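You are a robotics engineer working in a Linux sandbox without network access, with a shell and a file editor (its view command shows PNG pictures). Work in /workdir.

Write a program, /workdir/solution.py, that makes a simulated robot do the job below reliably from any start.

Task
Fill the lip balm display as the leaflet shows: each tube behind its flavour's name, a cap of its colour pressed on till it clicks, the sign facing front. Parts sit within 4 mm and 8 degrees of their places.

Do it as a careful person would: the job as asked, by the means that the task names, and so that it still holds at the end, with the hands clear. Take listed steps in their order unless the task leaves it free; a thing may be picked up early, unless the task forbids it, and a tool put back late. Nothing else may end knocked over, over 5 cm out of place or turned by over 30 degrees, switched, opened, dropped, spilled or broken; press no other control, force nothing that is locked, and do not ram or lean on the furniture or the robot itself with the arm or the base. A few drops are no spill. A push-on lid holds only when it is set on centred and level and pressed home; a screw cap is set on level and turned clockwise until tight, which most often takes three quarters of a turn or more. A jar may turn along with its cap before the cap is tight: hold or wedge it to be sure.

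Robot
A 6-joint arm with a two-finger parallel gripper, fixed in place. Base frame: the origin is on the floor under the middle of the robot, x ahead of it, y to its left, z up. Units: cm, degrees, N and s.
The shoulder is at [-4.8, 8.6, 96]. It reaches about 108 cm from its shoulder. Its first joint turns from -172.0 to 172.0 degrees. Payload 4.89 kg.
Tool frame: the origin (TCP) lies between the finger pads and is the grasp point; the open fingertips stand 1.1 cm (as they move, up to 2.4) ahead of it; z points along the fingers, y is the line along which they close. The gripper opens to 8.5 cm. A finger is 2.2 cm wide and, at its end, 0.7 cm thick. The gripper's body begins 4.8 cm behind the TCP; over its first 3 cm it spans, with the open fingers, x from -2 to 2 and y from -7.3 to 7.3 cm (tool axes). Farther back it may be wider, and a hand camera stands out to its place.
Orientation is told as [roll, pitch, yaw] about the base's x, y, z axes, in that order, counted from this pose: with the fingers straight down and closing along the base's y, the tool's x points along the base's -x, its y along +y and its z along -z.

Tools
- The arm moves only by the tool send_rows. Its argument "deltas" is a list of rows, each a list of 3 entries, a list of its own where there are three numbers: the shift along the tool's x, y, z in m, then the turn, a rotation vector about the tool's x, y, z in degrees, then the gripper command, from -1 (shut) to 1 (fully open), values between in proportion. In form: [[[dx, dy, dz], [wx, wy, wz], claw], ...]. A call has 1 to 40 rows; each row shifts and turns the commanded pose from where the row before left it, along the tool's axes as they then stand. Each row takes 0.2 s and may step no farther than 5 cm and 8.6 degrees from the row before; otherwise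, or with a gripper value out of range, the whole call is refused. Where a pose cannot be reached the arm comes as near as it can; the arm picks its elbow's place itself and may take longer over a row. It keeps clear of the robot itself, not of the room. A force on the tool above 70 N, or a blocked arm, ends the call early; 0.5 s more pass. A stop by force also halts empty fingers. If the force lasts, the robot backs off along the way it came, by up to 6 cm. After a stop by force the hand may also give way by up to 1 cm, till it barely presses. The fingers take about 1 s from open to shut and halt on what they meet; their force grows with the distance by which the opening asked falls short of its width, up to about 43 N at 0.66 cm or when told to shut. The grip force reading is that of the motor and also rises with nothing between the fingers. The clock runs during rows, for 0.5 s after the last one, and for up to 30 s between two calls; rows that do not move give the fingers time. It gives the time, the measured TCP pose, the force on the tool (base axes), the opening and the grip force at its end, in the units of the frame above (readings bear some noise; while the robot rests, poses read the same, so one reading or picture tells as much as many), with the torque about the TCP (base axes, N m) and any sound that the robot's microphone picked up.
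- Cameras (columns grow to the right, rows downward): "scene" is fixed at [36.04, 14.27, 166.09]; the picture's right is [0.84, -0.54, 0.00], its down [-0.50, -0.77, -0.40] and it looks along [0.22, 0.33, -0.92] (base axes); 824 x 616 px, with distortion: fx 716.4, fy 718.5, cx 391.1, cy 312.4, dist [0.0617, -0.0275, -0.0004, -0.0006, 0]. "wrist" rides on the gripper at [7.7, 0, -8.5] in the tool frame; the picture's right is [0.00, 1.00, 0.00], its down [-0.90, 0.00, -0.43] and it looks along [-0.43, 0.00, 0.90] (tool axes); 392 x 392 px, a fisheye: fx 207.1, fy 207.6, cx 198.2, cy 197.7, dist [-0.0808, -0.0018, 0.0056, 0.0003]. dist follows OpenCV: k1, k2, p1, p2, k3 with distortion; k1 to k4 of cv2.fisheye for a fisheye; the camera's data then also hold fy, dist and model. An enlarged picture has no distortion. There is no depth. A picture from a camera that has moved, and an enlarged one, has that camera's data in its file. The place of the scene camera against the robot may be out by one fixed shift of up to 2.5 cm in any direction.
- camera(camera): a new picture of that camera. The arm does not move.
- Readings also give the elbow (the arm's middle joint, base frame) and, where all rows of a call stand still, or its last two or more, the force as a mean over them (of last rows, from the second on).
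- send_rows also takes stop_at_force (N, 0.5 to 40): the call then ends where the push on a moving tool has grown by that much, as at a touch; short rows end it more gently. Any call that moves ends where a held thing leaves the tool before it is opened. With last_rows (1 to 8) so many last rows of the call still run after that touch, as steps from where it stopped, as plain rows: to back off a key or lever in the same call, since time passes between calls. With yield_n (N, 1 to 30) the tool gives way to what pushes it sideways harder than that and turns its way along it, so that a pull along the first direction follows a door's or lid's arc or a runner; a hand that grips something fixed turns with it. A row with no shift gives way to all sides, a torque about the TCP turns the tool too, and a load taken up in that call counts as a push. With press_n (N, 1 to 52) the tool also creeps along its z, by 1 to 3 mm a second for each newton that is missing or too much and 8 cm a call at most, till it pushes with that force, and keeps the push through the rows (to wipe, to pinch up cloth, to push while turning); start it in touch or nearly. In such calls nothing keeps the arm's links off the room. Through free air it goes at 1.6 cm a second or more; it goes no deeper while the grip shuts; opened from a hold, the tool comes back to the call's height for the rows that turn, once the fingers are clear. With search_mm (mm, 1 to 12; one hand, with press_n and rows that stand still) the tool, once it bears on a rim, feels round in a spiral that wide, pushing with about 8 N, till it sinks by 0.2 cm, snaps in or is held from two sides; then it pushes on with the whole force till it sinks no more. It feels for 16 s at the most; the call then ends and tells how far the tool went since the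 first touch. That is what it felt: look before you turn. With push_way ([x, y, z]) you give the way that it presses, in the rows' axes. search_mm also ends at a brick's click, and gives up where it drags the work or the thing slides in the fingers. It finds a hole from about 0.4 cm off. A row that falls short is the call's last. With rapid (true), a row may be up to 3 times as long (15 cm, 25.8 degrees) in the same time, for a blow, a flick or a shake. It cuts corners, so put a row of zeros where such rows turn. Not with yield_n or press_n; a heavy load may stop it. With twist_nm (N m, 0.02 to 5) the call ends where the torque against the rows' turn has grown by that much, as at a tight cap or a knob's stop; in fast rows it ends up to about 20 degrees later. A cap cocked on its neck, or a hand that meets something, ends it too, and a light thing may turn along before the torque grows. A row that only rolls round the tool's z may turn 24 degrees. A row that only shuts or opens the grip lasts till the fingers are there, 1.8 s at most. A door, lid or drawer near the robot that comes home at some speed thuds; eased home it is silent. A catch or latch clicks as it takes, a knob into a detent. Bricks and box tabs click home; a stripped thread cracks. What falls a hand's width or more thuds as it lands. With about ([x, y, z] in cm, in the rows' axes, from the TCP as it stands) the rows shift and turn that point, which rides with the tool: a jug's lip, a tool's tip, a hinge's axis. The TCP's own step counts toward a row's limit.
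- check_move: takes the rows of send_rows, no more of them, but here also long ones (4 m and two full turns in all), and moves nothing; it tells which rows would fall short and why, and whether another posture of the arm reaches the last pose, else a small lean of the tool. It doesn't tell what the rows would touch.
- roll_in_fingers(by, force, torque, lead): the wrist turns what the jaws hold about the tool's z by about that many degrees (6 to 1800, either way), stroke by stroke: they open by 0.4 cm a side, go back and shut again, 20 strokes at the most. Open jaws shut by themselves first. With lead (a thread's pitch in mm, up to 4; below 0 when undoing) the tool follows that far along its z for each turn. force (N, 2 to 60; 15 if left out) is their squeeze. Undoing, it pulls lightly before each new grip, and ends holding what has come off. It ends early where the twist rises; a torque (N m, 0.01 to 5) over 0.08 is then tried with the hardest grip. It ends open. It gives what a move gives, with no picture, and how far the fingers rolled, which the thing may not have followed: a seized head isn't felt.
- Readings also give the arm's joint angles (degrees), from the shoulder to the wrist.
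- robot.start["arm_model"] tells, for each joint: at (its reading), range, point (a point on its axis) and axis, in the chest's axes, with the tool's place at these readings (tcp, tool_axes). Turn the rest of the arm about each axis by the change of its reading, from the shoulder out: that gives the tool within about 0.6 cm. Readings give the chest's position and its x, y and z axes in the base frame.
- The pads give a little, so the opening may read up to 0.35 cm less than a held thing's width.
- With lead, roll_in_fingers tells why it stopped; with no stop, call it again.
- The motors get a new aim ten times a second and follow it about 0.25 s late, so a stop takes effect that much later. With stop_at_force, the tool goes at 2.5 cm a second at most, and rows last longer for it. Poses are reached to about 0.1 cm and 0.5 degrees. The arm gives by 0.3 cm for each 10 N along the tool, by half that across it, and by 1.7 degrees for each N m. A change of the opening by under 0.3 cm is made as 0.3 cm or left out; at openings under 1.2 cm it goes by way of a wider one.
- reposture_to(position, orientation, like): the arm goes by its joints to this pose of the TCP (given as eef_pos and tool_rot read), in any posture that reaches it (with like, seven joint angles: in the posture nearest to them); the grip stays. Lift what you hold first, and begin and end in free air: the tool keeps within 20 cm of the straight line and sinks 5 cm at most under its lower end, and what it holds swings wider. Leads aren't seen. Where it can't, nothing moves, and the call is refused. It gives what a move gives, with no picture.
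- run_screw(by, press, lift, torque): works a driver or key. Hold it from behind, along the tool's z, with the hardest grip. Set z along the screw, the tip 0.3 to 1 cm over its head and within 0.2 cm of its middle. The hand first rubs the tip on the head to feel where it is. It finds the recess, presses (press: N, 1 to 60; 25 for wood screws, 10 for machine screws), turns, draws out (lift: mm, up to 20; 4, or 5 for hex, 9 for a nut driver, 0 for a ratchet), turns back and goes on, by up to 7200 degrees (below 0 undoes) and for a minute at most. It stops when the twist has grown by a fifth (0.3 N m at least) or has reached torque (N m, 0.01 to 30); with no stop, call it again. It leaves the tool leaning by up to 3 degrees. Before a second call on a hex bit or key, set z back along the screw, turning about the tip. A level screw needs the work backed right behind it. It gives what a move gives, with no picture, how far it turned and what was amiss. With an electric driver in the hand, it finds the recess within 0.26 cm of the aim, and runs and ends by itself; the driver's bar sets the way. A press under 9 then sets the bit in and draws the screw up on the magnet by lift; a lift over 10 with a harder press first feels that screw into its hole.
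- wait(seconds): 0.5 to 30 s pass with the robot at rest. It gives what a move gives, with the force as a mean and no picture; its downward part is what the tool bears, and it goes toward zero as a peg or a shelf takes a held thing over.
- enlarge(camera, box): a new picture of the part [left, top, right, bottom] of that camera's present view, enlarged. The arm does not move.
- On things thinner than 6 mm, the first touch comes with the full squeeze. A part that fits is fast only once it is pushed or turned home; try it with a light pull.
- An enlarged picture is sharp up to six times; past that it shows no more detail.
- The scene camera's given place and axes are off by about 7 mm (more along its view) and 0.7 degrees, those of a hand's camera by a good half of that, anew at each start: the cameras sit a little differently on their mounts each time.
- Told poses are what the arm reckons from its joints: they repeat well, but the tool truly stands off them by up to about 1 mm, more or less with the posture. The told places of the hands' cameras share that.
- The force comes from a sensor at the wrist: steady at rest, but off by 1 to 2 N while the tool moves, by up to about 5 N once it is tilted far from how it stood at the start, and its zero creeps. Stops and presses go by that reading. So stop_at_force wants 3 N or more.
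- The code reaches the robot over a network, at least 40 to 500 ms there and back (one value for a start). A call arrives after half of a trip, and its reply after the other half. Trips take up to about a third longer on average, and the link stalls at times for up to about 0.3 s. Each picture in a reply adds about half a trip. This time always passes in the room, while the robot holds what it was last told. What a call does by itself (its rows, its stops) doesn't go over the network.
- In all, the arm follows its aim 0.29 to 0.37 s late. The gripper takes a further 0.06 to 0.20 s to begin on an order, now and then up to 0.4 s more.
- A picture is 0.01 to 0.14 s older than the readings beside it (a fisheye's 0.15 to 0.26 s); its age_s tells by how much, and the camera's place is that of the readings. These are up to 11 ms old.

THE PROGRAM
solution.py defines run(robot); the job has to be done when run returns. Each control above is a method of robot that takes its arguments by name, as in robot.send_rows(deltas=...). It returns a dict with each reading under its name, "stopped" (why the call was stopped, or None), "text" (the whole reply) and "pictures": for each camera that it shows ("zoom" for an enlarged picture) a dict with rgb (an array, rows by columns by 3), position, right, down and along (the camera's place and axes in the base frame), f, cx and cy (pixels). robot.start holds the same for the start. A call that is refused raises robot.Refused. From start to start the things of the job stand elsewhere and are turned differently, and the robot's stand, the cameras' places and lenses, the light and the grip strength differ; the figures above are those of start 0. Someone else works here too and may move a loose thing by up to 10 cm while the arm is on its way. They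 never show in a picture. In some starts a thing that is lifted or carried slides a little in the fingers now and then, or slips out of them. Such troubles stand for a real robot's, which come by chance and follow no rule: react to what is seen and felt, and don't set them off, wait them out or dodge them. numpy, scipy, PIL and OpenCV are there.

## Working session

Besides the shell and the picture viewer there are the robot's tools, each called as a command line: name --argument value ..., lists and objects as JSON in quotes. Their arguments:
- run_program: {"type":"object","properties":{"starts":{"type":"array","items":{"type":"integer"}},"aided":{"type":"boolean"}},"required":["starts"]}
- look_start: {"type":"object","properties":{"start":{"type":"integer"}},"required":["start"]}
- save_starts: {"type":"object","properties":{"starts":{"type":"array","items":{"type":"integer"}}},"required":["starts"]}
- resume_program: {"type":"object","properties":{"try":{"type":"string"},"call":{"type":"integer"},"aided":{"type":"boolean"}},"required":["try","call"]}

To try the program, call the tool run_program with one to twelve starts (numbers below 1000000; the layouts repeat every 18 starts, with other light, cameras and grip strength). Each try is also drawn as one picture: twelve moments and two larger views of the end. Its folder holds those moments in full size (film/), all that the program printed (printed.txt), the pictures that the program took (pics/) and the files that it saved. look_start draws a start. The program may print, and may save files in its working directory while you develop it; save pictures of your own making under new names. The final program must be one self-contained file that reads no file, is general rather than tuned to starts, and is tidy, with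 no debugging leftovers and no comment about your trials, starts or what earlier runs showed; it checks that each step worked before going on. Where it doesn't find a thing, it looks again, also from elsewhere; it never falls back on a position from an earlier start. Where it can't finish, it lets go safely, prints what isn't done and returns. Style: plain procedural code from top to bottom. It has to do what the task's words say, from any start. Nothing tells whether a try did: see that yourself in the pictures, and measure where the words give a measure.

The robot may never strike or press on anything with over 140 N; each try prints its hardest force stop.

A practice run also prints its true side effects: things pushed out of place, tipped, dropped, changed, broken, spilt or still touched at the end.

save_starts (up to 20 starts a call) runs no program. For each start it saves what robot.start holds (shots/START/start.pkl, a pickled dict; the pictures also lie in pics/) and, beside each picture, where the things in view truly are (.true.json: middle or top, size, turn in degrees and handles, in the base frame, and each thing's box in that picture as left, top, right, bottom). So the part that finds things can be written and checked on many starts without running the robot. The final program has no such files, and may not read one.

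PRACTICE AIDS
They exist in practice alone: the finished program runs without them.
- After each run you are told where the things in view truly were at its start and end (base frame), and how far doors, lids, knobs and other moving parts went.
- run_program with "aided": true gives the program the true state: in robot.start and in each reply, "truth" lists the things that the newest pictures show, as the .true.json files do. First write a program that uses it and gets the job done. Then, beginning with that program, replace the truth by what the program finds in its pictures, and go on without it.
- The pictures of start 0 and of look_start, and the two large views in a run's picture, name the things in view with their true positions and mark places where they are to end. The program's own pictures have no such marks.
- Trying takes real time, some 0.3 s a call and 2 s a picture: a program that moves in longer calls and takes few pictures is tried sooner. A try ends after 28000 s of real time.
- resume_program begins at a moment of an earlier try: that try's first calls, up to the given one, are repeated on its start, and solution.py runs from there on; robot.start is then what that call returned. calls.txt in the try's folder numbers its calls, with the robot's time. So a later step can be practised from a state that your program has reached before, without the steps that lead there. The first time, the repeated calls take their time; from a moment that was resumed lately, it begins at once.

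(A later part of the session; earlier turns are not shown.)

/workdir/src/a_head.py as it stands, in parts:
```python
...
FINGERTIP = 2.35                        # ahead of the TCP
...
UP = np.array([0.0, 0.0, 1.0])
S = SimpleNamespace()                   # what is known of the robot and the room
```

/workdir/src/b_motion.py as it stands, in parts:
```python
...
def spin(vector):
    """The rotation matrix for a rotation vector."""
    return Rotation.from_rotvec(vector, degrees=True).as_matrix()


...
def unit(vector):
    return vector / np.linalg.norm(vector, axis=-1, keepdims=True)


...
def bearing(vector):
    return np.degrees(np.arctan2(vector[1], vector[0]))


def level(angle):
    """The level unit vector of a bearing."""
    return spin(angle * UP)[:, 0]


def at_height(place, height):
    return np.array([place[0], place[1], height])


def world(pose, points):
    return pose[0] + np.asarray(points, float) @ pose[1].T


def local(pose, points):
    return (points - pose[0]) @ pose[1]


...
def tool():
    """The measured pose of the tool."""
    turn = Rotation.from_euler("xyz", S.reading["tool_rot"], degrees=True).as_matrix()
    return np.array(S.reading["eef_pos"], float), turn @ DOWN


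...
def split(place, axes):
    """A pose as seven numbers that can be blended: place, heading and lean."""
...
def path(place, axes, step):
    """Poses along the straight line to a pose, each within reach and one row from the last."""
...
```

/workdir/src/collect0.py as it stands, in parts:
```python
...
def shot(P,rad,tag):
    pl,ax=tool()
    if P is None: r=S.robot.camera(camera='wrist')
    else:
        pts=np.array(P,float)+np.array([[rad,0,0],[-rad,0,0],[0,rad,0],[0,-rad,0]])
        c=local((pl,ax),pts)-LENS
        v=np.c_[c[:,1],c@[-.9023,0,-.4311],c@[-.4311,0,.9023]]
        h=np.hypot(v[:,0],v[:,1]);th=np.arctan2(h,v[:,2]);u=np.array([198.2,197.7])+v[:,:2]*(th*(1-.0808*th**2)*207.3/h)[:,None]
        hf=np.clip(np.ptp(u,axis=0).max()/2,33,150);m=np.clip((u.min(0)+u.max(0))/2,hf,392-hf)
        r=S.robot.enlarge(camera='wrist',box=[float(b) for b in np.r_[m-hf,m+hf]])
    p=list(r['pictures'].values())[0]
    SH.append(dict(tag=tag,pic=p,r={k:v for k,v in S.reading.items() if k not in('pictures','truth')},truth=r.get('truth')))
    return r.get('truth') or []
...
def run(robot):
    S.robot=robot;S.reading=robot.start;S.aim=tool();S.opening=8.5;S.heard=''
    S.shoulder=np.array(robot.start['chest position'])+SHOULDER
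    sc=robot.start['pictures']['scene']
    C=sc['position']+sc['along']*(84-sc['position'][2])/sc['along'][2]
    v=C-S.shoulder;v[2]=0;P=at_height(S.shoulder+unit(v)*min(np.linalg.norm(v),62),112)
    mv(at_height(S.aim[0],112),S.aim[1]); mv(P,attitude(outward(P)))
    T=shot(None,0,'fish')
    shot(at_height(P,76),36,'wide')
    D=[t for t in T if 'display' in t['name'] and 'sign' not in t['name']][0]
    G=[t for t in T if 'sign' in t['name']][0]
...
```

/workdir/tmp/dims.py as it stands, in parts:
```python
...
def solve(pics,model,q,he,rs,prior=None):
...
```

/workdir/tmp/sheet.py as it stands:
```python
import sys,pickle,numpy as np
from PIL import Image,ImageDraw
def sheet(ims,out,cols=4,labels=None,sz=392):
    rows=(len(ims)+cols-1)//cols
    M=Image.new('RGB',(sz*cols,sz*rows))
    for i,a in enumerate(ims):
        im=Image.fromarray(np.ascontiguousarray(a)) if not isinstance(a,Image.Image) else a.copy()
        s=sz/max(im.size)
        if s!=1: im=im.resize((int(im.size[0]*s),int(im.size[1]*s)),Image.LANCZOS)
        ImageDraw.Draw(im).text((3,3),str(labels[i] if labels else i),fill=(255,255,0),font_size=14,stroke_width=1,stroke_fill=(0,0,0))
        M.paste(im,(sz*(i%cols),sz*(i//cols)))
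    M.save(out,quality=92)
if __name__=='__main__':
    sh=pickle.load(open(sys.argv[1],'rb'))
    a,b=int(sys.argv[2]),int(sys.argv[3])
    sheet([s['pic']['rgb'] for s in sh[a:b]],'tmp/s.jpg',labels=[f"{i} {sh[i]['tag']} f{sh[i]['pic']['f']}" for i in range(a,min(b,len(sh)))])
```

View /workdir/tmp/s.jpg

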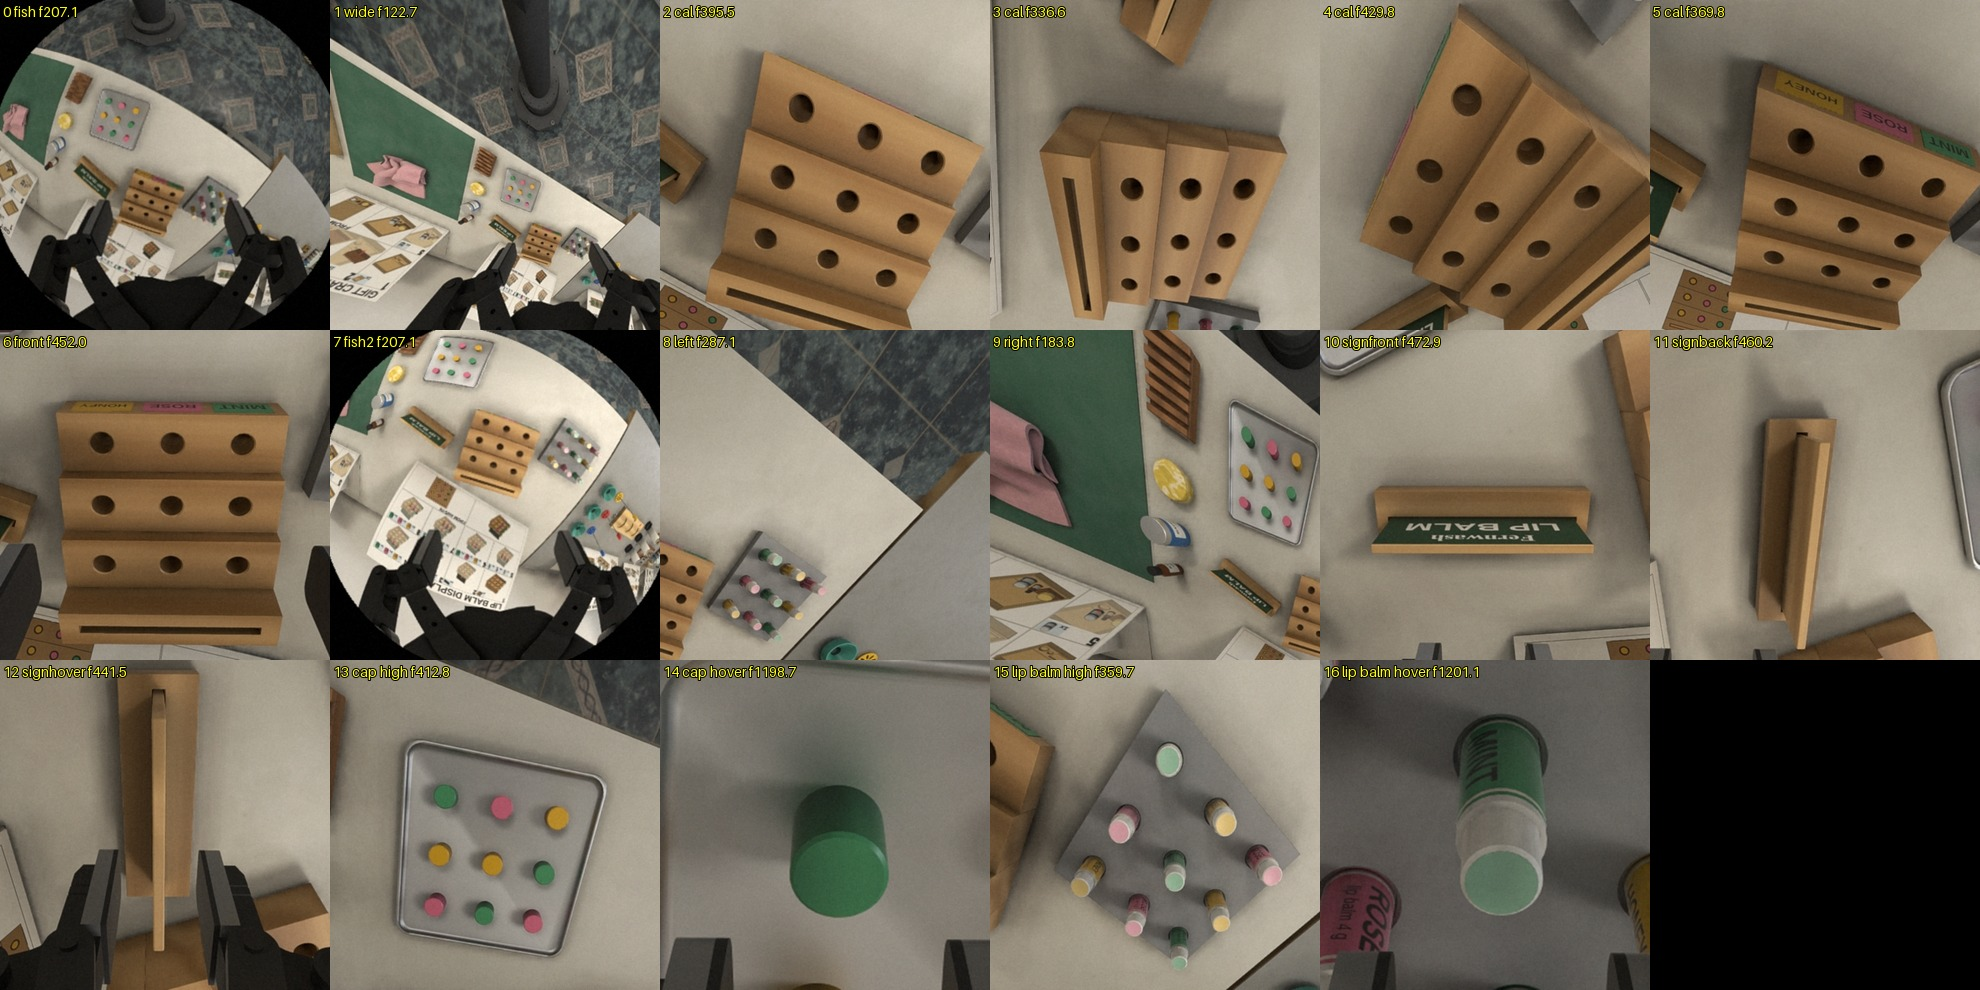

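```bash
cd /workdir && cat > src/c_vision.py <<'E'

# ---------------------------------------------------------------- pictures

def view_of(picture):
    """A picture with its camera, the hand's pose and the picture's gradients."""
    left, _, right = np.linalg.svd(np.array([picture["right"], picture["down"], picture["along"]]).T)
    rgb = cv2.GaussianBlur(picture["rgb"].astype(np.float32), (0, 0), 0.8)
    slope = [cv2.Sobel(rgb, -1, 1, 0) / 8, cv2.Sobel(rgb, -1, 0, 1) / 8]
    grain = np.median(np.linalg.norm(np.dstack(slope), axis=2))
    faint = 1.5 * grain + 0.012 * cv2.blur(rgb.mean(2), (7, 7))
    return SimpleNamespace(
        rgb=rgb, slope=[s / np.maximum(faint, 0.1)[..., None] for s in slope], raw=slope,
        told=(np.array(picture["position"], float), left @ right),
        focal=np.array([picture["f"], picture.get("fy", picture["f"])]),
        centre=np.array([picture["cx"], picture["cy"]]),
        bend=picture["dist"] if picture.get("model") == "fisheye" else None,
        hand=tool(), opening=S.reading["opening"])


def camera(view):
    """The pose of a view's camera, corrected for how it sits on its mount."""
    return world(view.told, S.mount[:3]), view.told[1] @ spin(S.mount[3:])


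def pixels(view, rays):
    """Where rays, given in the camera's axes, fall in the picture."""
    if view.bend is None:
        return rays[..., :2] / np.maximum(rays[..., 2:], 1e-3) * view.focal + view.centre
    off = np.hypot(rays[..., :1], rays[..., 1:2]) + 1e-9
    angle = np.arctan2(off, rays[..., 2:])
    bent = angle * np.polyval([*view.bend[::-1], 1.0], angle * angle)
    return rays[..., :2] * (bent / off) * view.focal + view.centre


def project(view, points):
    return pixels(view, local(camera(view), points))


def sample(image, spots):
    """The image's values at pixel places, zero outside it."""
    flat = spots.reshape(-1, spots.shape[-2], 2).astype(np.float32)
    values = cv2.remap(image, flat, None, cv2.INTER_LINEAR)
    return values.reshape(spots.shape[:-1] + image.shape[2:])


def look(middle=None, radius=None):
    """A wrist picture: the whole view, or enlarged on a ball."""
    if middle is None:
        return view_of(S.robot.camera(camera="wrist")["pictures"]["wrist"])
    ray = local(S.lens, local(tool(), middle))
    size = S.fisheye.rgb.shape[0]
    half = np.clip(S.fisheye.focal[0] * radius / np.linalg.norm(ray), size / 12, size / 3)
    spot = np.clip(pixels(S.fisheye, ray), half, size - half)
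    reply = S.robot.enlarge(camera="wrist", box=np.r_[spot - half, spot + half].tolist())
    return view_of(reply["pictures"]["zoom"])


def in_sight(view, points):
    """Which points lie in the picture, and not behind the fingers."""
    spots = project(view, points)
    inside = np.all((spots > 3) & (spots < np.array(view.rgb.shape[1::-1]) - 4), axis=-1)
    eye, ends = local(view.hand, camera(view)[0]), local(view.hand, points)
    share = (eye[0] - 1.1) / np.maximum(eye[0] - ends[..., :1], 1e-3)
    _, side, ahead = np.moveaxis(eye + share * (ends - eye), -1, 0)
    aside = np.abs(side) - view.opening / 2
    back = FINGERTIP + 0.1 - ahead
    covered = (back > 0) & (share[..., 0] < 1) & (aside > -0.1 - 0.3 * np.maximum(back - 4, 0)) & (aside < 0.9 + 0.7 * back)
    return inside & ~covered


# ---------------------------------------------------------------- shapes
# A shape is a table of edge points: place, direction, the normals of the two faces
# that meet there, and whether the edge shows only as an outline of a smooth side.

def line(begin, end, face, other, smooth=0, gap=0.5):
    count = max(3, int(np.linalg.norm(np.subtract(end, begin)) / gap))
    places = np.linspace(begin, end, 2 * count + 1)[1::2]
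    rest = np.r_[unit(np.subtract(end, begin, dtype=float)), face, other, smooth]
    return np.c_[places, np.tile(rest, (count, 1))]


def ring(radius, height, face=0, count=36):
    """A circle on a round side. With face 1 or -1 it also bounds a top or a bottom."""
    out = np.array([level(a) for a in np.arange(count) * 360 / count])
    end = np.tile(face * UP, (count, 1))
    return np.c_[radius * out + height * UP, np.cross(UP, out), out, end, np.zeros(count)]


def barrel(radius, low, high):
    return np.vstack([line(radius * level(a) + low * UP, radius * level(a) + high * UP,
                           level(a - 3), level(a + 3), 1, 0.2) for a in range(0, 360, 6)])


def plate(width, near, far, height, gap=0.5):
    """The four edges of a level rectangle."""
    x = width / 2
    corners = [(-x, near, height), (x, near, height), (x, far, height), (-x, far, height)]
    return np.vstack([line(corners[k - 1], corners[k], UP, level(90 * k + 180), 0, gap) for k in range(4)])


def shifted(shape, place):
    return shape + np.r_[place, np.zeros(10)]


def edges(view, shape, pose):
    """The shape's edge points that can be seen at a pose, with their directions."""
    toward = unit(local(pose, camera(view)[0]) - shape[:, :3])
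    first, second = (toward * shape[:, 6:9]).sum(1), (toward * shape[:, 9:12]).sum(1)
    shown = np.where(shape[:, 12] > 0, first * second < 0, np.maximum(first, second) > 0.1)
    shown &= in_sight(view, world(pose, shape[:, :3]))
    return shape[shown, :3], shape[shown, 3:6]


def normals(view, points, directions):
    """The edge points' pixel places and the edges' normals there."""
    spots = project(view, points)
    run = project(view, points + 0.01 * directions) - spots
    return spots, unit(run[..., ::-1] * [-1, 1] + 1e-12)


def nudged(pose, step, pivot):
    """A pose moved along and about its own axes."""
    axes = pose[1] @ spin(step[3:6])
    return world(pose, pivot + step[:3]) - axes @ pivot, axes


def search(view, shape, pose, span):
    """The pose within span (three shifts, three turns) whose edges suit the picture best."""
    points, directions = edges(view, shape, pose)
    if len(points) < 12:
        return pose, 0.0
    keep = np.random.default_rng(0).permutation(len(points))[:140]
    points, directions = points[keep], directions[keep]
    pivot = points.mean(0)
    lever = np.radians([np.linalg.norm(np.cross(points - pivot, axis), axis=1).mean() for axis in np.eye(3)])
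    scale = np.r_[1, 1, 1, lever]
    pixel = np.linalg.norm(world(pose, pivot) - camera(view)[0]) / view.focal[0]
    across, down = view.slope
    xx, yy, xy = (across * across).sum(2), (down * down).sum(2), (across * down).sum(2)
    field = np.dstack([xx - yy, 2 * xy]) / (xx + yy + 4)[..., None]
    room = np.array(span, float) * scale
    while True:
        cell = pixel
        while np.prod(2 * np.ceil(room / cell) + 1) > 25000:
            cell *= 1.1
        steps = [np.linspace(-r, r, 2 * int(np.ceil(r / cell)) + 1) / s for r, s in zip(room, scale)]
        shifts = np.array(list(itertools.product(*steps[:3])))
        soft = cv2.GaussianBlur(field, (0, 0), 0.45 * cell / pixel)
        best = -1.0, pose
        for turn in itertools.product(*steps[3:]):
            turned = nudged(pose, np.r_[0, 0, 0, turn], pivot)
            places = world(turned, points)
            x, y = normals(view, places, directions @ turned[1].T)[1].T
            found = sample(soft, project(view, places + (shifts @ pose[1].T)[:, None]))
            scores = (found[..., 0] @ (x * x - y * y) + found[..., 1] @ (2 * x * y)) / len(points)
            if scores.max() > best[0]:
                best = scores.max(), (turned[0] + pose[1] @ shifts[scores.argmax()], turned[1])
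        score, pose = best
        if cell == pixel:
            return pose, score
        room = np.minimum(room, 1.5 * cell)


def match(view, shape, pose, reach):
    """For each edge point, the picture's edge within reach pixels of it."""
    points, directions = edges(view, shape, pose)
    if len(points) == 0:
        return points, points[:, :2], points[:, :2], 0.0
    spots, normal = normals(view, world(pose, points), directions @ pose[1].T)
    offsets = np.arange(-reach - 1, reach + 1.1, 0.5)
    probes = spots[:, None] + normal[:, None] * offsets[:, None]
    steep, clear = (np.linalg.norm(sum(sample(s, probes) * normal[:, None, k:k + 1] for k, s in enumerate(pair)), axis=2)
                    for pair in (view.raw, view.slope))
    before, middle, after = steep[:, :-4], steep[:, 2:-2], steep[:, 4:]
    peaks = (middle >= steep[:, 1:-3]) & (middle >= steep[:, 3:-1]) & (clear[:, 2:-2] > 1)
    worth = peaks * np.sqrt(middle) / (1 + (offsets[2:-2] / reach) ** 2)
    at = np.arange(len(points)), worth.argmax(1)
    between = (after - before)[at] / np.maximum(2 * (2 * middle - before - after)[at], 1e-6)
    offset = offsets[2:-2][at[1]] + np.clip(between, -0.5, 0.5)
    good = worth[at] > 0
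    return (points[good], (spots + normal * offset[:, None])[good], normal[good],
            np.mean(good & (np.abs(offset) < 1.0)))


def refine(views, shape, pose, span, mount=(0,) * 6):
    """Fits the pose, and the camera's mount if that has a span too, to the pictures' edges.

    Returns the pose and the share of edge points that were met in the worst picture.
    """
    spread, base, pivot = np.r_[span, mount].astype(float), S.mount, shape[:, :3].mean(0)

    def trial(q):
        S.mount = base + q[6:] * spread[6:]
        return nudged(pose, q * spread, pivot)

    def misses(q):
        tried = trial(q)
        return np.concatenate([((project(view, world(tried, points)) - spots) * normal).sum(1)
                               for view, (points, spots, normal, _) in zip(views, matches)])

    q = np.zeros(12)
    for reach in (3.0, 2.0, 1.5, 1.5):
        matches = [match(view, shape, trial(q), reach) for view in views]
        for _ in range(3):
            miss = misses(q)
            slopes = np.array([(misses(q + 1e-4 * e) - miss) / 1e-4 if s else 0 * miss
                               for e, s in zip(np.eye(12), spread)])
            weighted = slopes / (1 + (3 * miss / reach) ** 2)
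            q = q - np.linalg.solve(weighted @ slopes.T + np.eye(12), weighted @ miss + q)
    return trial(q), min(found[3] for found in matches)


def locate(view, shape, pose, span):
    """Finds a shape near a guess. Returns its pose and the share of its edges that were met."""
    return refine([view], shape, search(view, shape, pose, span)[0], span)

E
cat > src/d_shapes.py <<'E'

TREADS = [(-5.9, 3.0), (-1.5, 4.2), (2.9, 5.4)]
COLUMNS = [-5.0, 0.0, 5.0]
HOLE = ring(0.81, -0.1, 1, 20)
SLOT = plate(13.2, 6.22, 6.98, 8.5)
DISPLAY = np.vstack([plate(16.0, y - 2.2, y + 2.2, z, 1.0) for y, z in TREADS]
                    + [shifted(HOLE, [x, y, z]) for y, z in TREADS for x in COLUMNS]
                    + [plate(16.0, 5.1, 8.1, 8.5, 1.0), SLOT])
E
cat > tmp/off.py <<'E'
import pickle,sys,glob,os,time
import numpy as np,cv2
sys.path.insert(0,'/workdir/tmp')
from sheet import sheet
np.set_printoptions(suppress=True,linewidth=200,precision=3)
def load(parts):
    g={}
    for f in parts: exec(compile(open(f'/workdir/src/{f}.py').read(),f,'exec'),g)
    return g
def mkview(g,s):
    g['S'].reading=s['r']; v=g['view_of'](s['pic']); v.pic=s['pic']; return v
def draw(g,v,items,sc=2):
    im=cv2.resize(v.pic['rgb'],None,fx=sc,fy=sc,interpolation=cv2.INTER_CUBIC)
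    for (shape,pose),col in zip(items,[(255,0,255),(0,255,255),(255,0,0)]*20):
        P,_=g['edges'](v,shape,pose)
        for u in g['project'](v,g['world'](pose,P)):
            cv2.circle(im,tuple(np.round(((u+.5)*sc-.5)*16).astype(int).tolist()),14,col,-1,cv2.LINE_AA,4)
    return im
E
cat > tmp/t1.py <<'E'
from off import *
g=load(['a_head','b_motion','c_vision','d_shapes']);globals().update(g)
ims=[];out={}
for k in range(18,27):
    sh=pickle.load(open(f'runs/009_start{k}/shots.pkl','rb'))
    D=[t for t in sh[0]['truth'] if t['name']=='lip balm display'][0]
    S.mount=np.zeros(6);t0=time.time()
    pose=(at_height(D['centre'],74),spin(D['yaw']*UP))
    V=[mkview(g,s) for s in sh[2:7]]
    F=[locate(v,DISPLAY,pose,[1,1,1,0,0,2]) for v in V]
    # joint start: first from own matches
    from scipy.optimize import least_squares
    M=[match(v,DISPLAY,f[0],1.5) for v,f in zip(V,F)]
    def res(q):
        S.mount=q[:6];p=nudged(pose,np.r_[q[6:9],0,0,q[9]],np.zeros(3))
        return np.concatenate([((project(v,world(p,m[0]))-m[1])*m[2]).sum(1) for v,m in zip(V,M)])
    q=least_squares(res,np.zeros(10),loss='soft_l1').x;res(q)
    p,sh_=refine(V,DISPLAY,nudged(pose,np.r_[q[6:9],0,0,q[9]],np.zeros(3)),[1,1,1,0,0,2],[.5]*6)
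    print(k,np.round([f[1] for f in F],2),round(sh_,2),S.mount,p[0]-pose[0],round(bearing(p[1][:,0])-D['yaw'],2),round(time.time()-t0,1))
    print('    ',np.array([refine([v],DISPLAY,p,[1,1,1,0,0,2])[0][0]-p[0] for v in V]).ravel().round(2))
    out[k]=(S.mount,p)
    if k in(22,23): ims+=[draw(g,v,[(DISPLAY,p)]) for v in V[1:4]]
pickle.dump(out,open('tmp/cal.pkl','wb'))
sheet(ims,'tmp/s.jpg',cols=3,sz=620)
E
python3 tmp/t1.py
```

```text
18 [0.72 0.67 0.65 0.91 0.75] 0.7 [ 0.065 -0.424  0.198 -0.045 -0.256  0.173] [-0.089 -0.037  0.323] 0.2 1.4
     [-0.01 -0.   -0.    0.01  0.    0.04  0.01 -0.    0.01  0.   -0.   -0.02  0.01  0.   -0.01]
19 [0.61 0.74 0.41 0.77 0.47] 0.54 [0.773 0.094 0.047 0.134 0.573 0.03 ] [-0.073  0.084  0.297] 0.46 1.2
     [-0.01 -0.01  0.02 -0.02  0.16 -0.18  0.01  0.03  0.03 -0.01 -0.02 -0.01 -0.03  0.    0.08]
20 [0.56 0.79 0.75 0.8  0.67] 0.67 [-0.231  0.471  0.457  0.096  0.083 -0.057] [-0.104  0.09   0.266] 0.04 1.2
     [-0.    0.01  0.03  0.01  0.03 -0.04  0.    0.01  0.03 -0.04 -0.02  0.02 -0.02  0.    0.02]
21 [0.79 0.58 0.77 0.71 0.67] 0.56 [ 0.22   0.615  0.858  0.066 -0.058 -0.059] [-0.105  0.144  0.353] 0.35 1.4
     [ 0.01  0.   -0.04 -0.02 -0.14  0.21 -0.01  0.01  0.04 -0.02 -0.    0.01 -0.   -0.01 -0.03]
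22 [0.74 0.76 0.78 0.9  0.51] 0.68 [-0.277 -0.379 -0.128  0.214  0.169 -0.361] [-0.057  0.039  0.314] -0.27 1.5
     [-0.    0.02 -0.01 -0.02  0.13 -0.19 -0.02  0.02  0.04  0.   -0.01  0.   -0.02 -0.01  0.04]
23 [0.56 0.77 0.73 0.8  0.68] 0.66 [ 0.041 -0.249 -0.07   0.164  0.007 -0.669] [-0.126  0.028  0.264] -0.0 1.4
     [ 0.01  0.    0.02 -0.01  0.01 -0.02 -0.01  0.02  0.04 -0.02 -0.01  0.02 -0.02  0.    0.02]
24 [0.71 0.73 0.73 0.76 0.68] 0.67 [ 0.19  -0.342 -0.083 -0.253 -0.006 -0.343] [0.095 0.095 0.329] 0.06 1.5
     [ 0.01 -0.   -0.01 -0.01 -0.   -0.01 -0.   -0.   -0.01 -0.03 -0.01  0.05  0.01 -0.01 -0.02]
25 [0.54 0.68 0.69 0.8  0.46] 0.68 [ 0.207  0.334  0.505  0.139  0.09  -0.088] [-0.024  0.082  0.221] -0.54 1.4
     [ 0.   -0.01  0.01 -0.04  0.14 -0.17  0.    0.01  0.01 -0.02  0.    0.01 -0.02 -0.    0.04]
26 [0.6  0.79 0.71 0.79 0.45] 0.66 [0.344 0.299 0.971 0.231 0.056 0.118] [-0.172  0.16   0.295] -0.43 1.4
     [-0.    0.01  0.    0.    0.   -0.01  0.01 -0.01 -0.01 -0.   -0.    0.01 -0.01 -0.    0.01]
```

View /workdir/tmp/s.jpg

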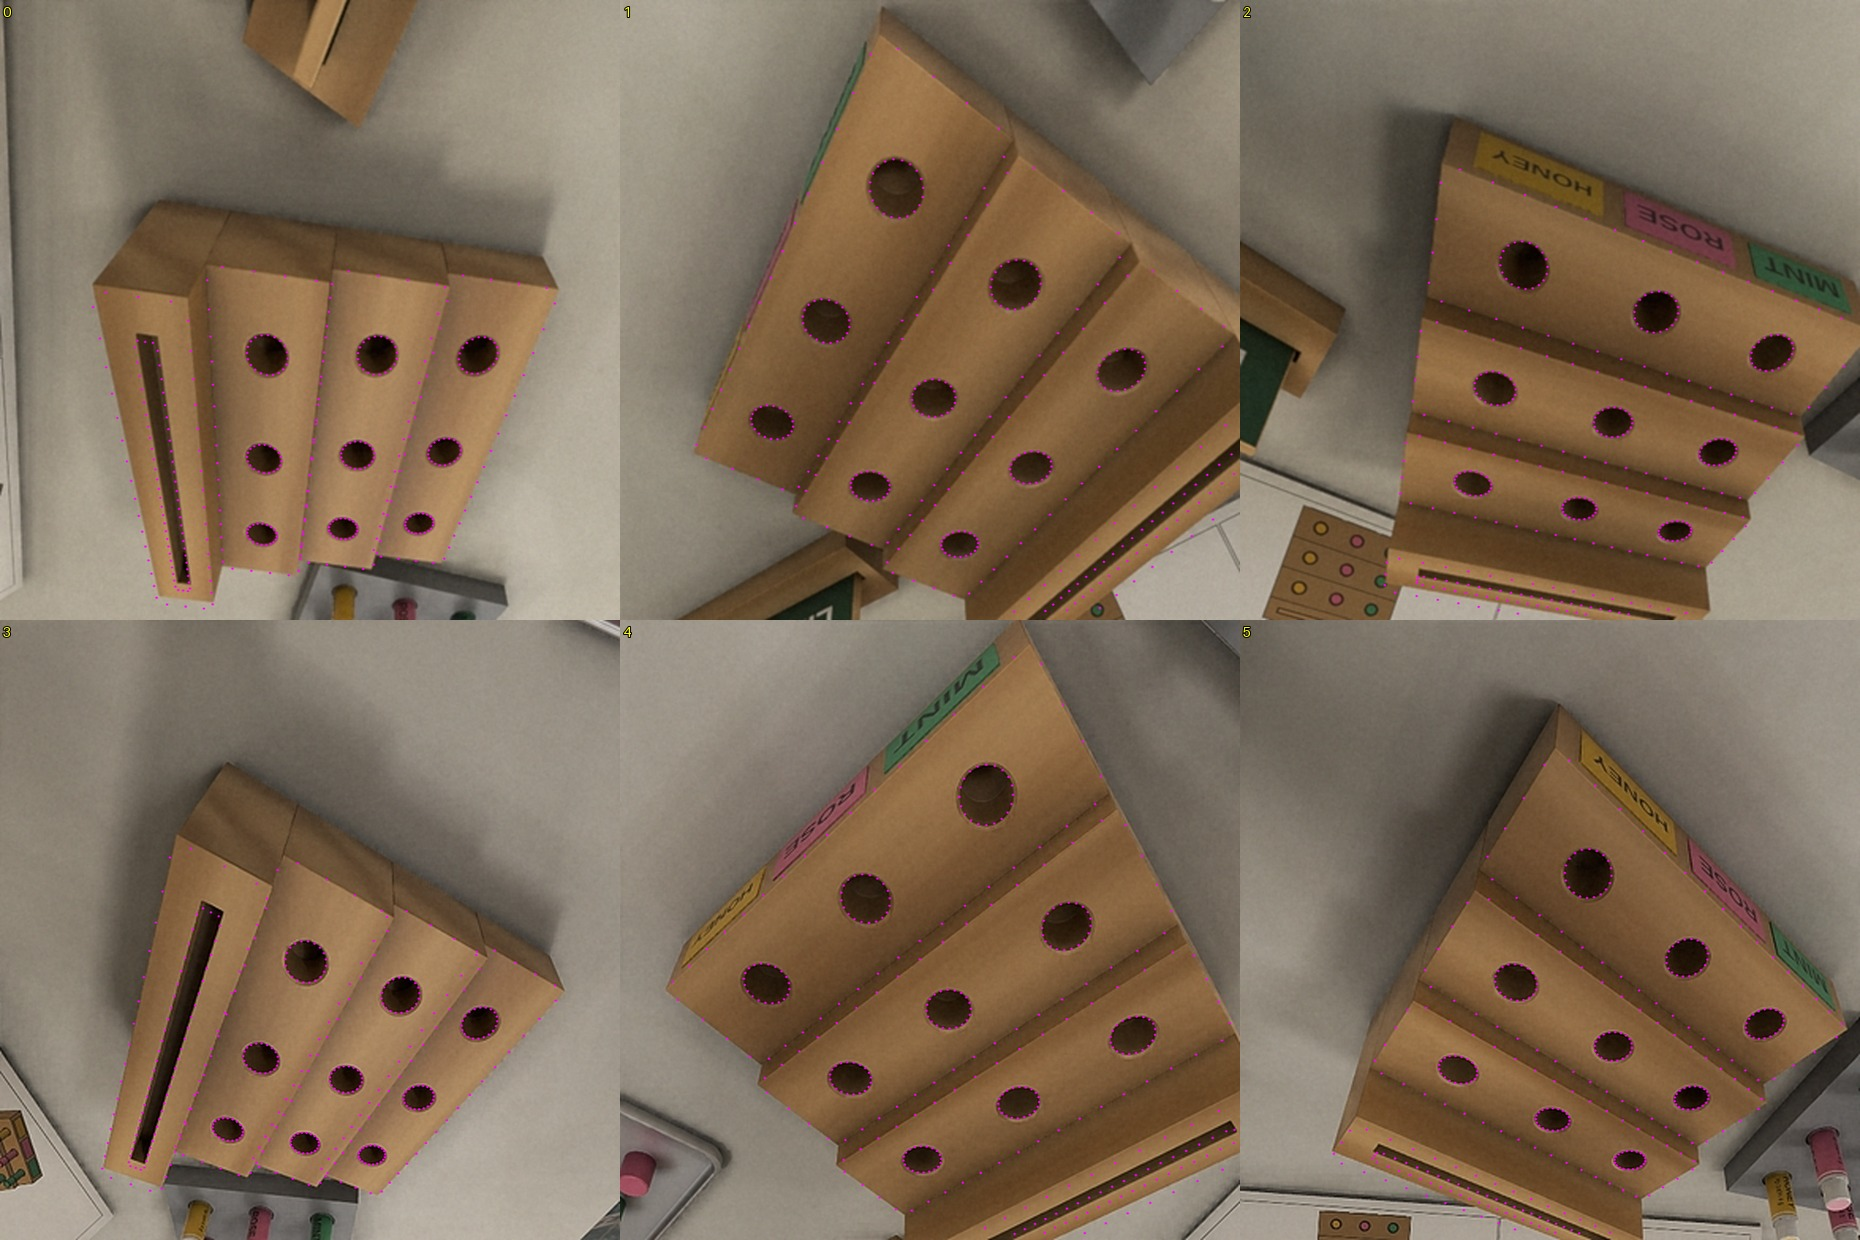

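```bash
cd /workdir && cat > tmp/t2.py <<'E'
from off import *
from scipy.optimize import least_squares
g=load(['a_head','b_motion','c_vision','d_shapes']);globals().update(g)
cal=pickle.load(open('tmp/cal.pkl','rb'))
names='px y0 py z0 dz r w sl sw sy zt yb ye zb'.split()
d0=np.array([5,-5.9,4.4,3.35,1.2,.81,8,6.6,.38,6.6,8.5,8.1,-8.1,0.])
def L(a,b,f,o,n): 
    return line(a,b,f,o,0,np.linalg.norm(np.subtract(a,b))/(n+.5))
def model(d):
    px,y0,py,z0,dz,r,w,sl,sw,sy,zt,yb,ye,zb=d
    E=[]
    def pl(x,a,b,z):
        c=[(-x,a,z),(x,a,z),(x,b,z),(-x,b,z)]
        return [L(c[k-1],c[k],UP,level(90*k+180),(5,16)[k%2]) for k in range(4)]
    for k in range(3):
        E+=pl(w,ye+k*py,ye+(k+1)*py,z0+k*dz)[:3]
        for x in(-px,0,px):E.append(shifted(ring(r,-.1,1,20),[x,y0+k*py,z0+k*dz]))
    E+=pl(w,ye+3*py,yb,zt)+pl(sl,sy-sw,sy+sw,zt)
    b=np.vstack(pl(w,ye,yb,zb));b[:,6:9]=b[:,9:12];E.append(b)
    return np.vstack(E)
R=[]
for k in range(18,27):
    sh=pickle.load(open(f'runs/009_start{k}/shots.pkl','rb'))
    V=[mkview(g,s) for s in sh[2:7]]
    S.mount,p=cal[k];S.mount=S.mount.copy();p=(p[0]-[0,0,.35],p[1]);d=d0.copy()
    for it in range(3):
        m=model(d)
        p,share=refine(V,m,p,[1,1,1,0,0,2],[.5]*6)
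        M=[]
        for v in V:
            P,U,N,_=match(v,m,p,2.)
            idx=np.array([np.argmin(np.abs(m[:,:3]-x).sum(1)) for x in P]);M.append((idx,U,N))
        base=S.mount.copy()
        J=np.array([(model(d+1e-3*e)[:,:3]-m[:,:3])/1e-3 for e in np.eye(len(d))])
        def res(q):
            S.mount=base+q[:6];pp=nudged(p,np.r_[q[6:9],0,0,q[9]],np.zeros(3));X=world(pp,m[:,:3]+np.tensordot(q[10:],J,1));dd=d+q[10:]
            return np.concatenate([((project(v,X[i])-U)*N).sum(1) for v,(i,U,N) in zip(V,M)]+[[100*(dd[10]-8.5),100*(dd[11]+dd[12])]])
        s=least_squares(res,np.zeros(10+len(d)),loss='cauchy',f_scale=.4);res(s.x);d=d+s.x[10:];p=nudged(p,np.r_[s.x[6:9],0,0,s.x[9]],np.zeros(3))
    print(k,round(share,2),round(np.median(abs(s.fun)),2),p[0][2].round(2),d.round(2));R.append(d)
print(dict(zip(names,np.median(R,0).round(3).tolist())))
E
python3 tmp/t2.py
```

```text
18 0.96 0.16 73.92 [ 5.   -5.92  4.4   3.44  1.2   0.82  7.98  6.59  0.35  6.61  8.5   8.11 -8.11  0.3 ]
19 0.94 0.18 73.9 [ 5.   -5.91  4.4   3.45  1.2   0.82  7.97  6.59  0.35  6.61  8.5   8.1  -8.1  -0.07]
20 0.94 0.18 73.8 [ 5.01 -5.93  4.41  3.45  1.2   0.83  8.    6.61  0.35  6.63  8.5   8.13 -8.13  0.47]
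21 0.87 0.25 73.93 [ 5.   -5.92  4.4   3.44  1.19  0.82  7.99  6.6   0.35  6.6   8.5   8.09 -8.09  0.25]
22 0.99 0.15 73.91 [ 5.01 -5.92  4.41  3.42  1.2   0.82  8.    6.6   0.35  6.62  8.5   8.12 -8.12  0.09]
23 0.92 0.11 73.83 [ 5.02 -5.93  4.41  3.42  1.19  0.83  8.01  6.62  0.36  6.62  8.5   8.13 -8.13  0.28]
24 0.93 0.19 73.9 [ 5.   -5.9   4.4   3.43  1.2   0.81  7.99  6.59  0.34  6.61  8.5   8.11 -8.11  0.5 ]
25 0.96 0.2 73.82 [ 5.01 -5.93  4.41  3.44  1.2   0.81  7.99  6.59  0.34  6.63  8.5   8.12 -8.12  0.12]
26 0.96 0.14 73.87 [ 5.   -5.92  4.4   3.47  1.19  0.83  7.99  6.61  0.36  6.62  8.5   8.11 -8.11  0.37]
{'px': 5.003, 'y0': -5.92, 'py': 4.405, 'z0': 3.438, 'dz': 1.195, 'r': 0.823, 'w': 7.986, 'sl': 6.602, 'sw': 0.35, 'sy': 6.618, 'zt': 8.5, 'yb': 8.114, 'ye': -8.114, 'zb': 0.277}
```

```bash
cd /workdir && cat > src/d_shapes.py <<'E'

TREADS = [(-5.9, 3.4), (-1.5, 4.6), (2.9, 5.8)]
COLUMNS = [-5.0, 0.0, 5.0]
HOLE = ring(0.82, -0.07, 1, 20)
SLOT = plate(13.2, 6.25, 6.95, 8.5)
DISPLAY = np.vstack([plate(16.0, y - 2.2, y + 2.2, z, 1.0) for y, z in TREADS]
                    + [shifted(HOLE, [x, y, z]) for y, z in TREADS for x in COLUMNS]
                    + [plate(16.0, 5.1, 8.1, 8.5, 1.0), SLOT])
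E
python3 tmp/t1.py | grep -v '^   ' ; cat > tmp/t3.py <<'E'
from off import *
g=load(['a_head','b_motion','c_vision','d_shapes']);globals().update(g)
cal=pickle.load(open('tmp/cal.pkl','rb'))
ims=[]
def unwrap(v,P,r,h0,h1):
    e=camera(v)[0]-P;d=level(bearing(e));n=np.cross(UP,d)
    a=np.radians(np.linspace(-80,80,100));h=np.arange(h1,h0,-.01)
    X=P+r*(np.cos(a)[None,:,None]*d+np.sin(a)[None,:,None]*n)+h[:,None,None]*UP
    return sample(v.rgb,project(v,X)),h
def top(v,P):
    e=camera(v)[0]-P;d=level(bearing(e));n=np.cross(UP,d);gg=np.arange(-1,1,.005)
    return sample(v.rgb,project(v,P+gg[:,None,None]*d+gg[None,:,None]*n))
def radial(v,P):
    e=camera(v)[0]-P;b=bearing(e);r=np.arange(.4,.95,.005);o=[]
    for a0 in(0,90,180,270):
        X=np.array([P+r[:,None]*level(b+a0+a) for a in range(-15,16,3)]);pr=sample(v.rgb,project(v,X)).mean(0)
        gr=np.linalg.norm(np.gradient(pr,axis=0),axis=1);o.append([(round(float(r[i]),3),round(float(gr[i]),1)) for i in range(1,len(r)-1) if gr[i]>gr[i-1] and gr[i]>=gr[i+1] and gr[i]>.6])
    return o
for k in (18,20,22,24):
    sh=pickle.load(open(f'runs/009_start{k}/shots.pkl','rb'));S.mount,D=cal[k]
    for i,nm,H,r in((14,'cap',2.2,.72),(16,'lip balm',6.7,.57)):
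        v=mkview(g,sh[i]);T=[t for t in sh[i]['truth'] if t['name'].endswith(nm)]
        t=min(T,key=lambda t:np.linalg.norm(np.array(t['centre'][:2])-v.hand[0][:2]))
        P=at_height(t['centre'],D[0][2]+H)
        m=ring(r,0,1) if H>3 else np.vstack([ring(.72,0,1),ring(.8,-.08,1),ring(.8,-1.8),barrel(.8,-1.7,-.1)])
        p,s=locate(v,m,(P,np.eye(3)),[.3,.3,0,0,0,0]);P=p[0]
        print(k,nm,round(s,2),radial(v,P))
        ims.append(top(v,P).astype(np.uint8))
        if H>3:
            for r,a,b in((.75,-4.9,-1.2),(.65,-1.6,0)):
                im,h=unwrap(v,P,r,a,b);pr=np.median(im[:,30:70],1);gr=np.linalg.norm(np.gradient(pr,axis=0),axis=1)
                print('   ',r,[(round(float(h[i]+6.2),2),round(float(gr[i]),1)) for i in range(1,len(h)-1) if gr[i]>gr[i-1] and gr[i]>=gr[i+1] and gr[i]>1.5 and (h[i]>-2.3 or h[i]<-4.3)])
sheet(ims[:6]+[sh[14]['pic']['rgb'],sh[16]['pic']['rgb']],'tmp/s.jpg',cols=4,sz=450)
E
python3 tmp/t3.py
```

```text
18 [0.92 0.91 0.89 1.   0.96] 0.89 [ 0.071 -0.45   0.205 -0.129 -0.26   0.179] [-0.084 -0.028 -0.07 ] 0.18 1.5
19 [0.93 0.92 0.88 0.89 0.9 ] 0.86 [ 0.845  0.151  0.09   0.224  0.435 -0.011] [-0.056  0.091 -0.094] 0.44 1.3
20 [0.95 0.89 0.9  0.87 0.92] 0.88 [-0.175  0.391  0.467 -0.071 -0.017 -0.126] [-0.096  0.093 -0.16 ] 0.06 1.2
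21 [0.87 0.79 0.93 0.85 0.9 ] 0.78 [ 0.335  0.404  0.852 -0.36  -0.301  0.014] [-0.114  0.162 -0.062] 0.13 1.3
22 [0.91 0.9  0.93 0.99 0.97] 0.89 [-0.184 -0.344 -0.107  0.23  -0.007 -0.417] [-0.04   0.049 -0.07 ] -0.28 1.3
23 [0.87 0.86 0.88 0.91 0.93] 0.87 [ 0.079 -0.286 -0.054  0.084 -0.066 -0.711] [-0.121  0.028 -0.15 ] -0.0 1.3
24 [0.89 0.88 0.87 0.85 0.9 ] 0.84 [ 0.204 -0.34  -0.08  -0.255 -0.029 -0.346] [ 0.096  0.095 -0.093] 0.03 1.3
25 [0.9  0.92 0.85 0.98 0.93] 0.85 [ 0.293  0.335  0.527  0.099 -0.062 -0.127] [-0.01   0.097 -0.159] -0.57 1.5
26 [0.88 0.91 0.88 0.92 0.92] 0.88 [ 0.413  0.308  0.981  0.213 -0.072  0.062] [-0.158  0.165 -0.111] -0.43 1.4
18 cap 0.84 [[(0.73, 1.0), (0.84, 3.4)], [(0.72, 2.2), (0.785, 11.0)], [(0.735, 9.0)], [(0.72, 2.4), (0.785, 6.8)]]
18 lip balm 0.78 [[(0.575, 6.2), (0.69, 5.1)], [(0.595, 3.5), (0.66, 8.0)], [(0.585, 5.1), (0.62, 11.4)], [(0.575, 16.1), (0.645, 20.2)]]
    0.75 [(4.95, 3.2), (4.81, 5.1), (4.58, 9.6), (4.45, 10.4), (4.32, 9.2), (1.49, 1.6), (1.44, 4.2)]
    0.65 [(6.13, 5.3), (4.76, 3.0), (4.73, 3.1)]
20 cap 0.83 [[(0.83, 3.4)], [(0.72, 2.4), (0.79, 11.3)], [(0.75, 13.0)], [(0.72, 4.0), (0.79, 10.5)]]
20 lip balm 0.58 [[(0.585, 9.3), (0.685, 6.1)], [(0.605, 4.1), (0.67, 13.6)], [(0.58, 5.9), (0.62, 17.5)], [(0.57, 22.2), (0.64, 30.9)]]
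    0.75 [(4.89, 1.5), (4.78, 6.4), (4.54, 10.2), (4.42, 11.0), (4.35, 2.2), (4.28, 10.1), (1.89, 2.5), (1.76, 2.1), (1.7, 1.8), (1.67, 1.8), (1.37, 3.9)]
    0.65 [(6.11, 6.0), (4.82, 3.6)]
22 cap 0.79 [[(0.73, 2.6), (0.84, 4.4)], [(0.72, 1.7), (0.785, 15.2)], [(0.735, 12.6)], [(0.61, 0.7), (0.72, 1.7), (0.785, 8.2)]]
22 lip balm 0.72 [[(0.58, 6.2), (0.64, 0.7), (0.69, 4.3)], [(0.6, 5.3), (0.665, 6.6)], [(0.58, 3.6), (0.625, 7.8)], [(0.57, 12.0), (0.645, 17.9)]]
    0.75 [(4.92, 1.9), (4.8, 4.6), (4.57, 9.4), (4.45, 10.2), (4.32, 8.2), (1.42, 3.6)]
    0.65 [(6.12, 5.1), (4.82, 2.2), (4.76, 1.8), (4.73, 1.9)]
24 cap 0.69 [[(0.73, 1.3), (0.84, 3.5)], [(0.505, 0.8), (0.72, 3.1), (0.78, 12.9)], [(0.735, 10.6)], [(0.505, 0.7), (0.72, 3.4), (0.785, 7.1)]]
24 lip balm 0.58 [[(0.57, 7.0), (0.685, 5.4)], [(0.485, 0.7), (0.595, 3.0), (0.655, 7.7)], [(0.59, 2.7), (0.63, 9.3)], [(0.585, 16.4), (0.655, 23.4)]]
    0.75 [(4.82, 4.9), (4.58, 10.1), (4.46, 8.8), (4.33, 8.3), (1.45, 3.0), (1.43, 3.0)]
    0.65 [(6.13, 6.5), (5.44, 1.6), (4.87, 1.5), (4.81, 1.9), (4.78, 1.9)]
```

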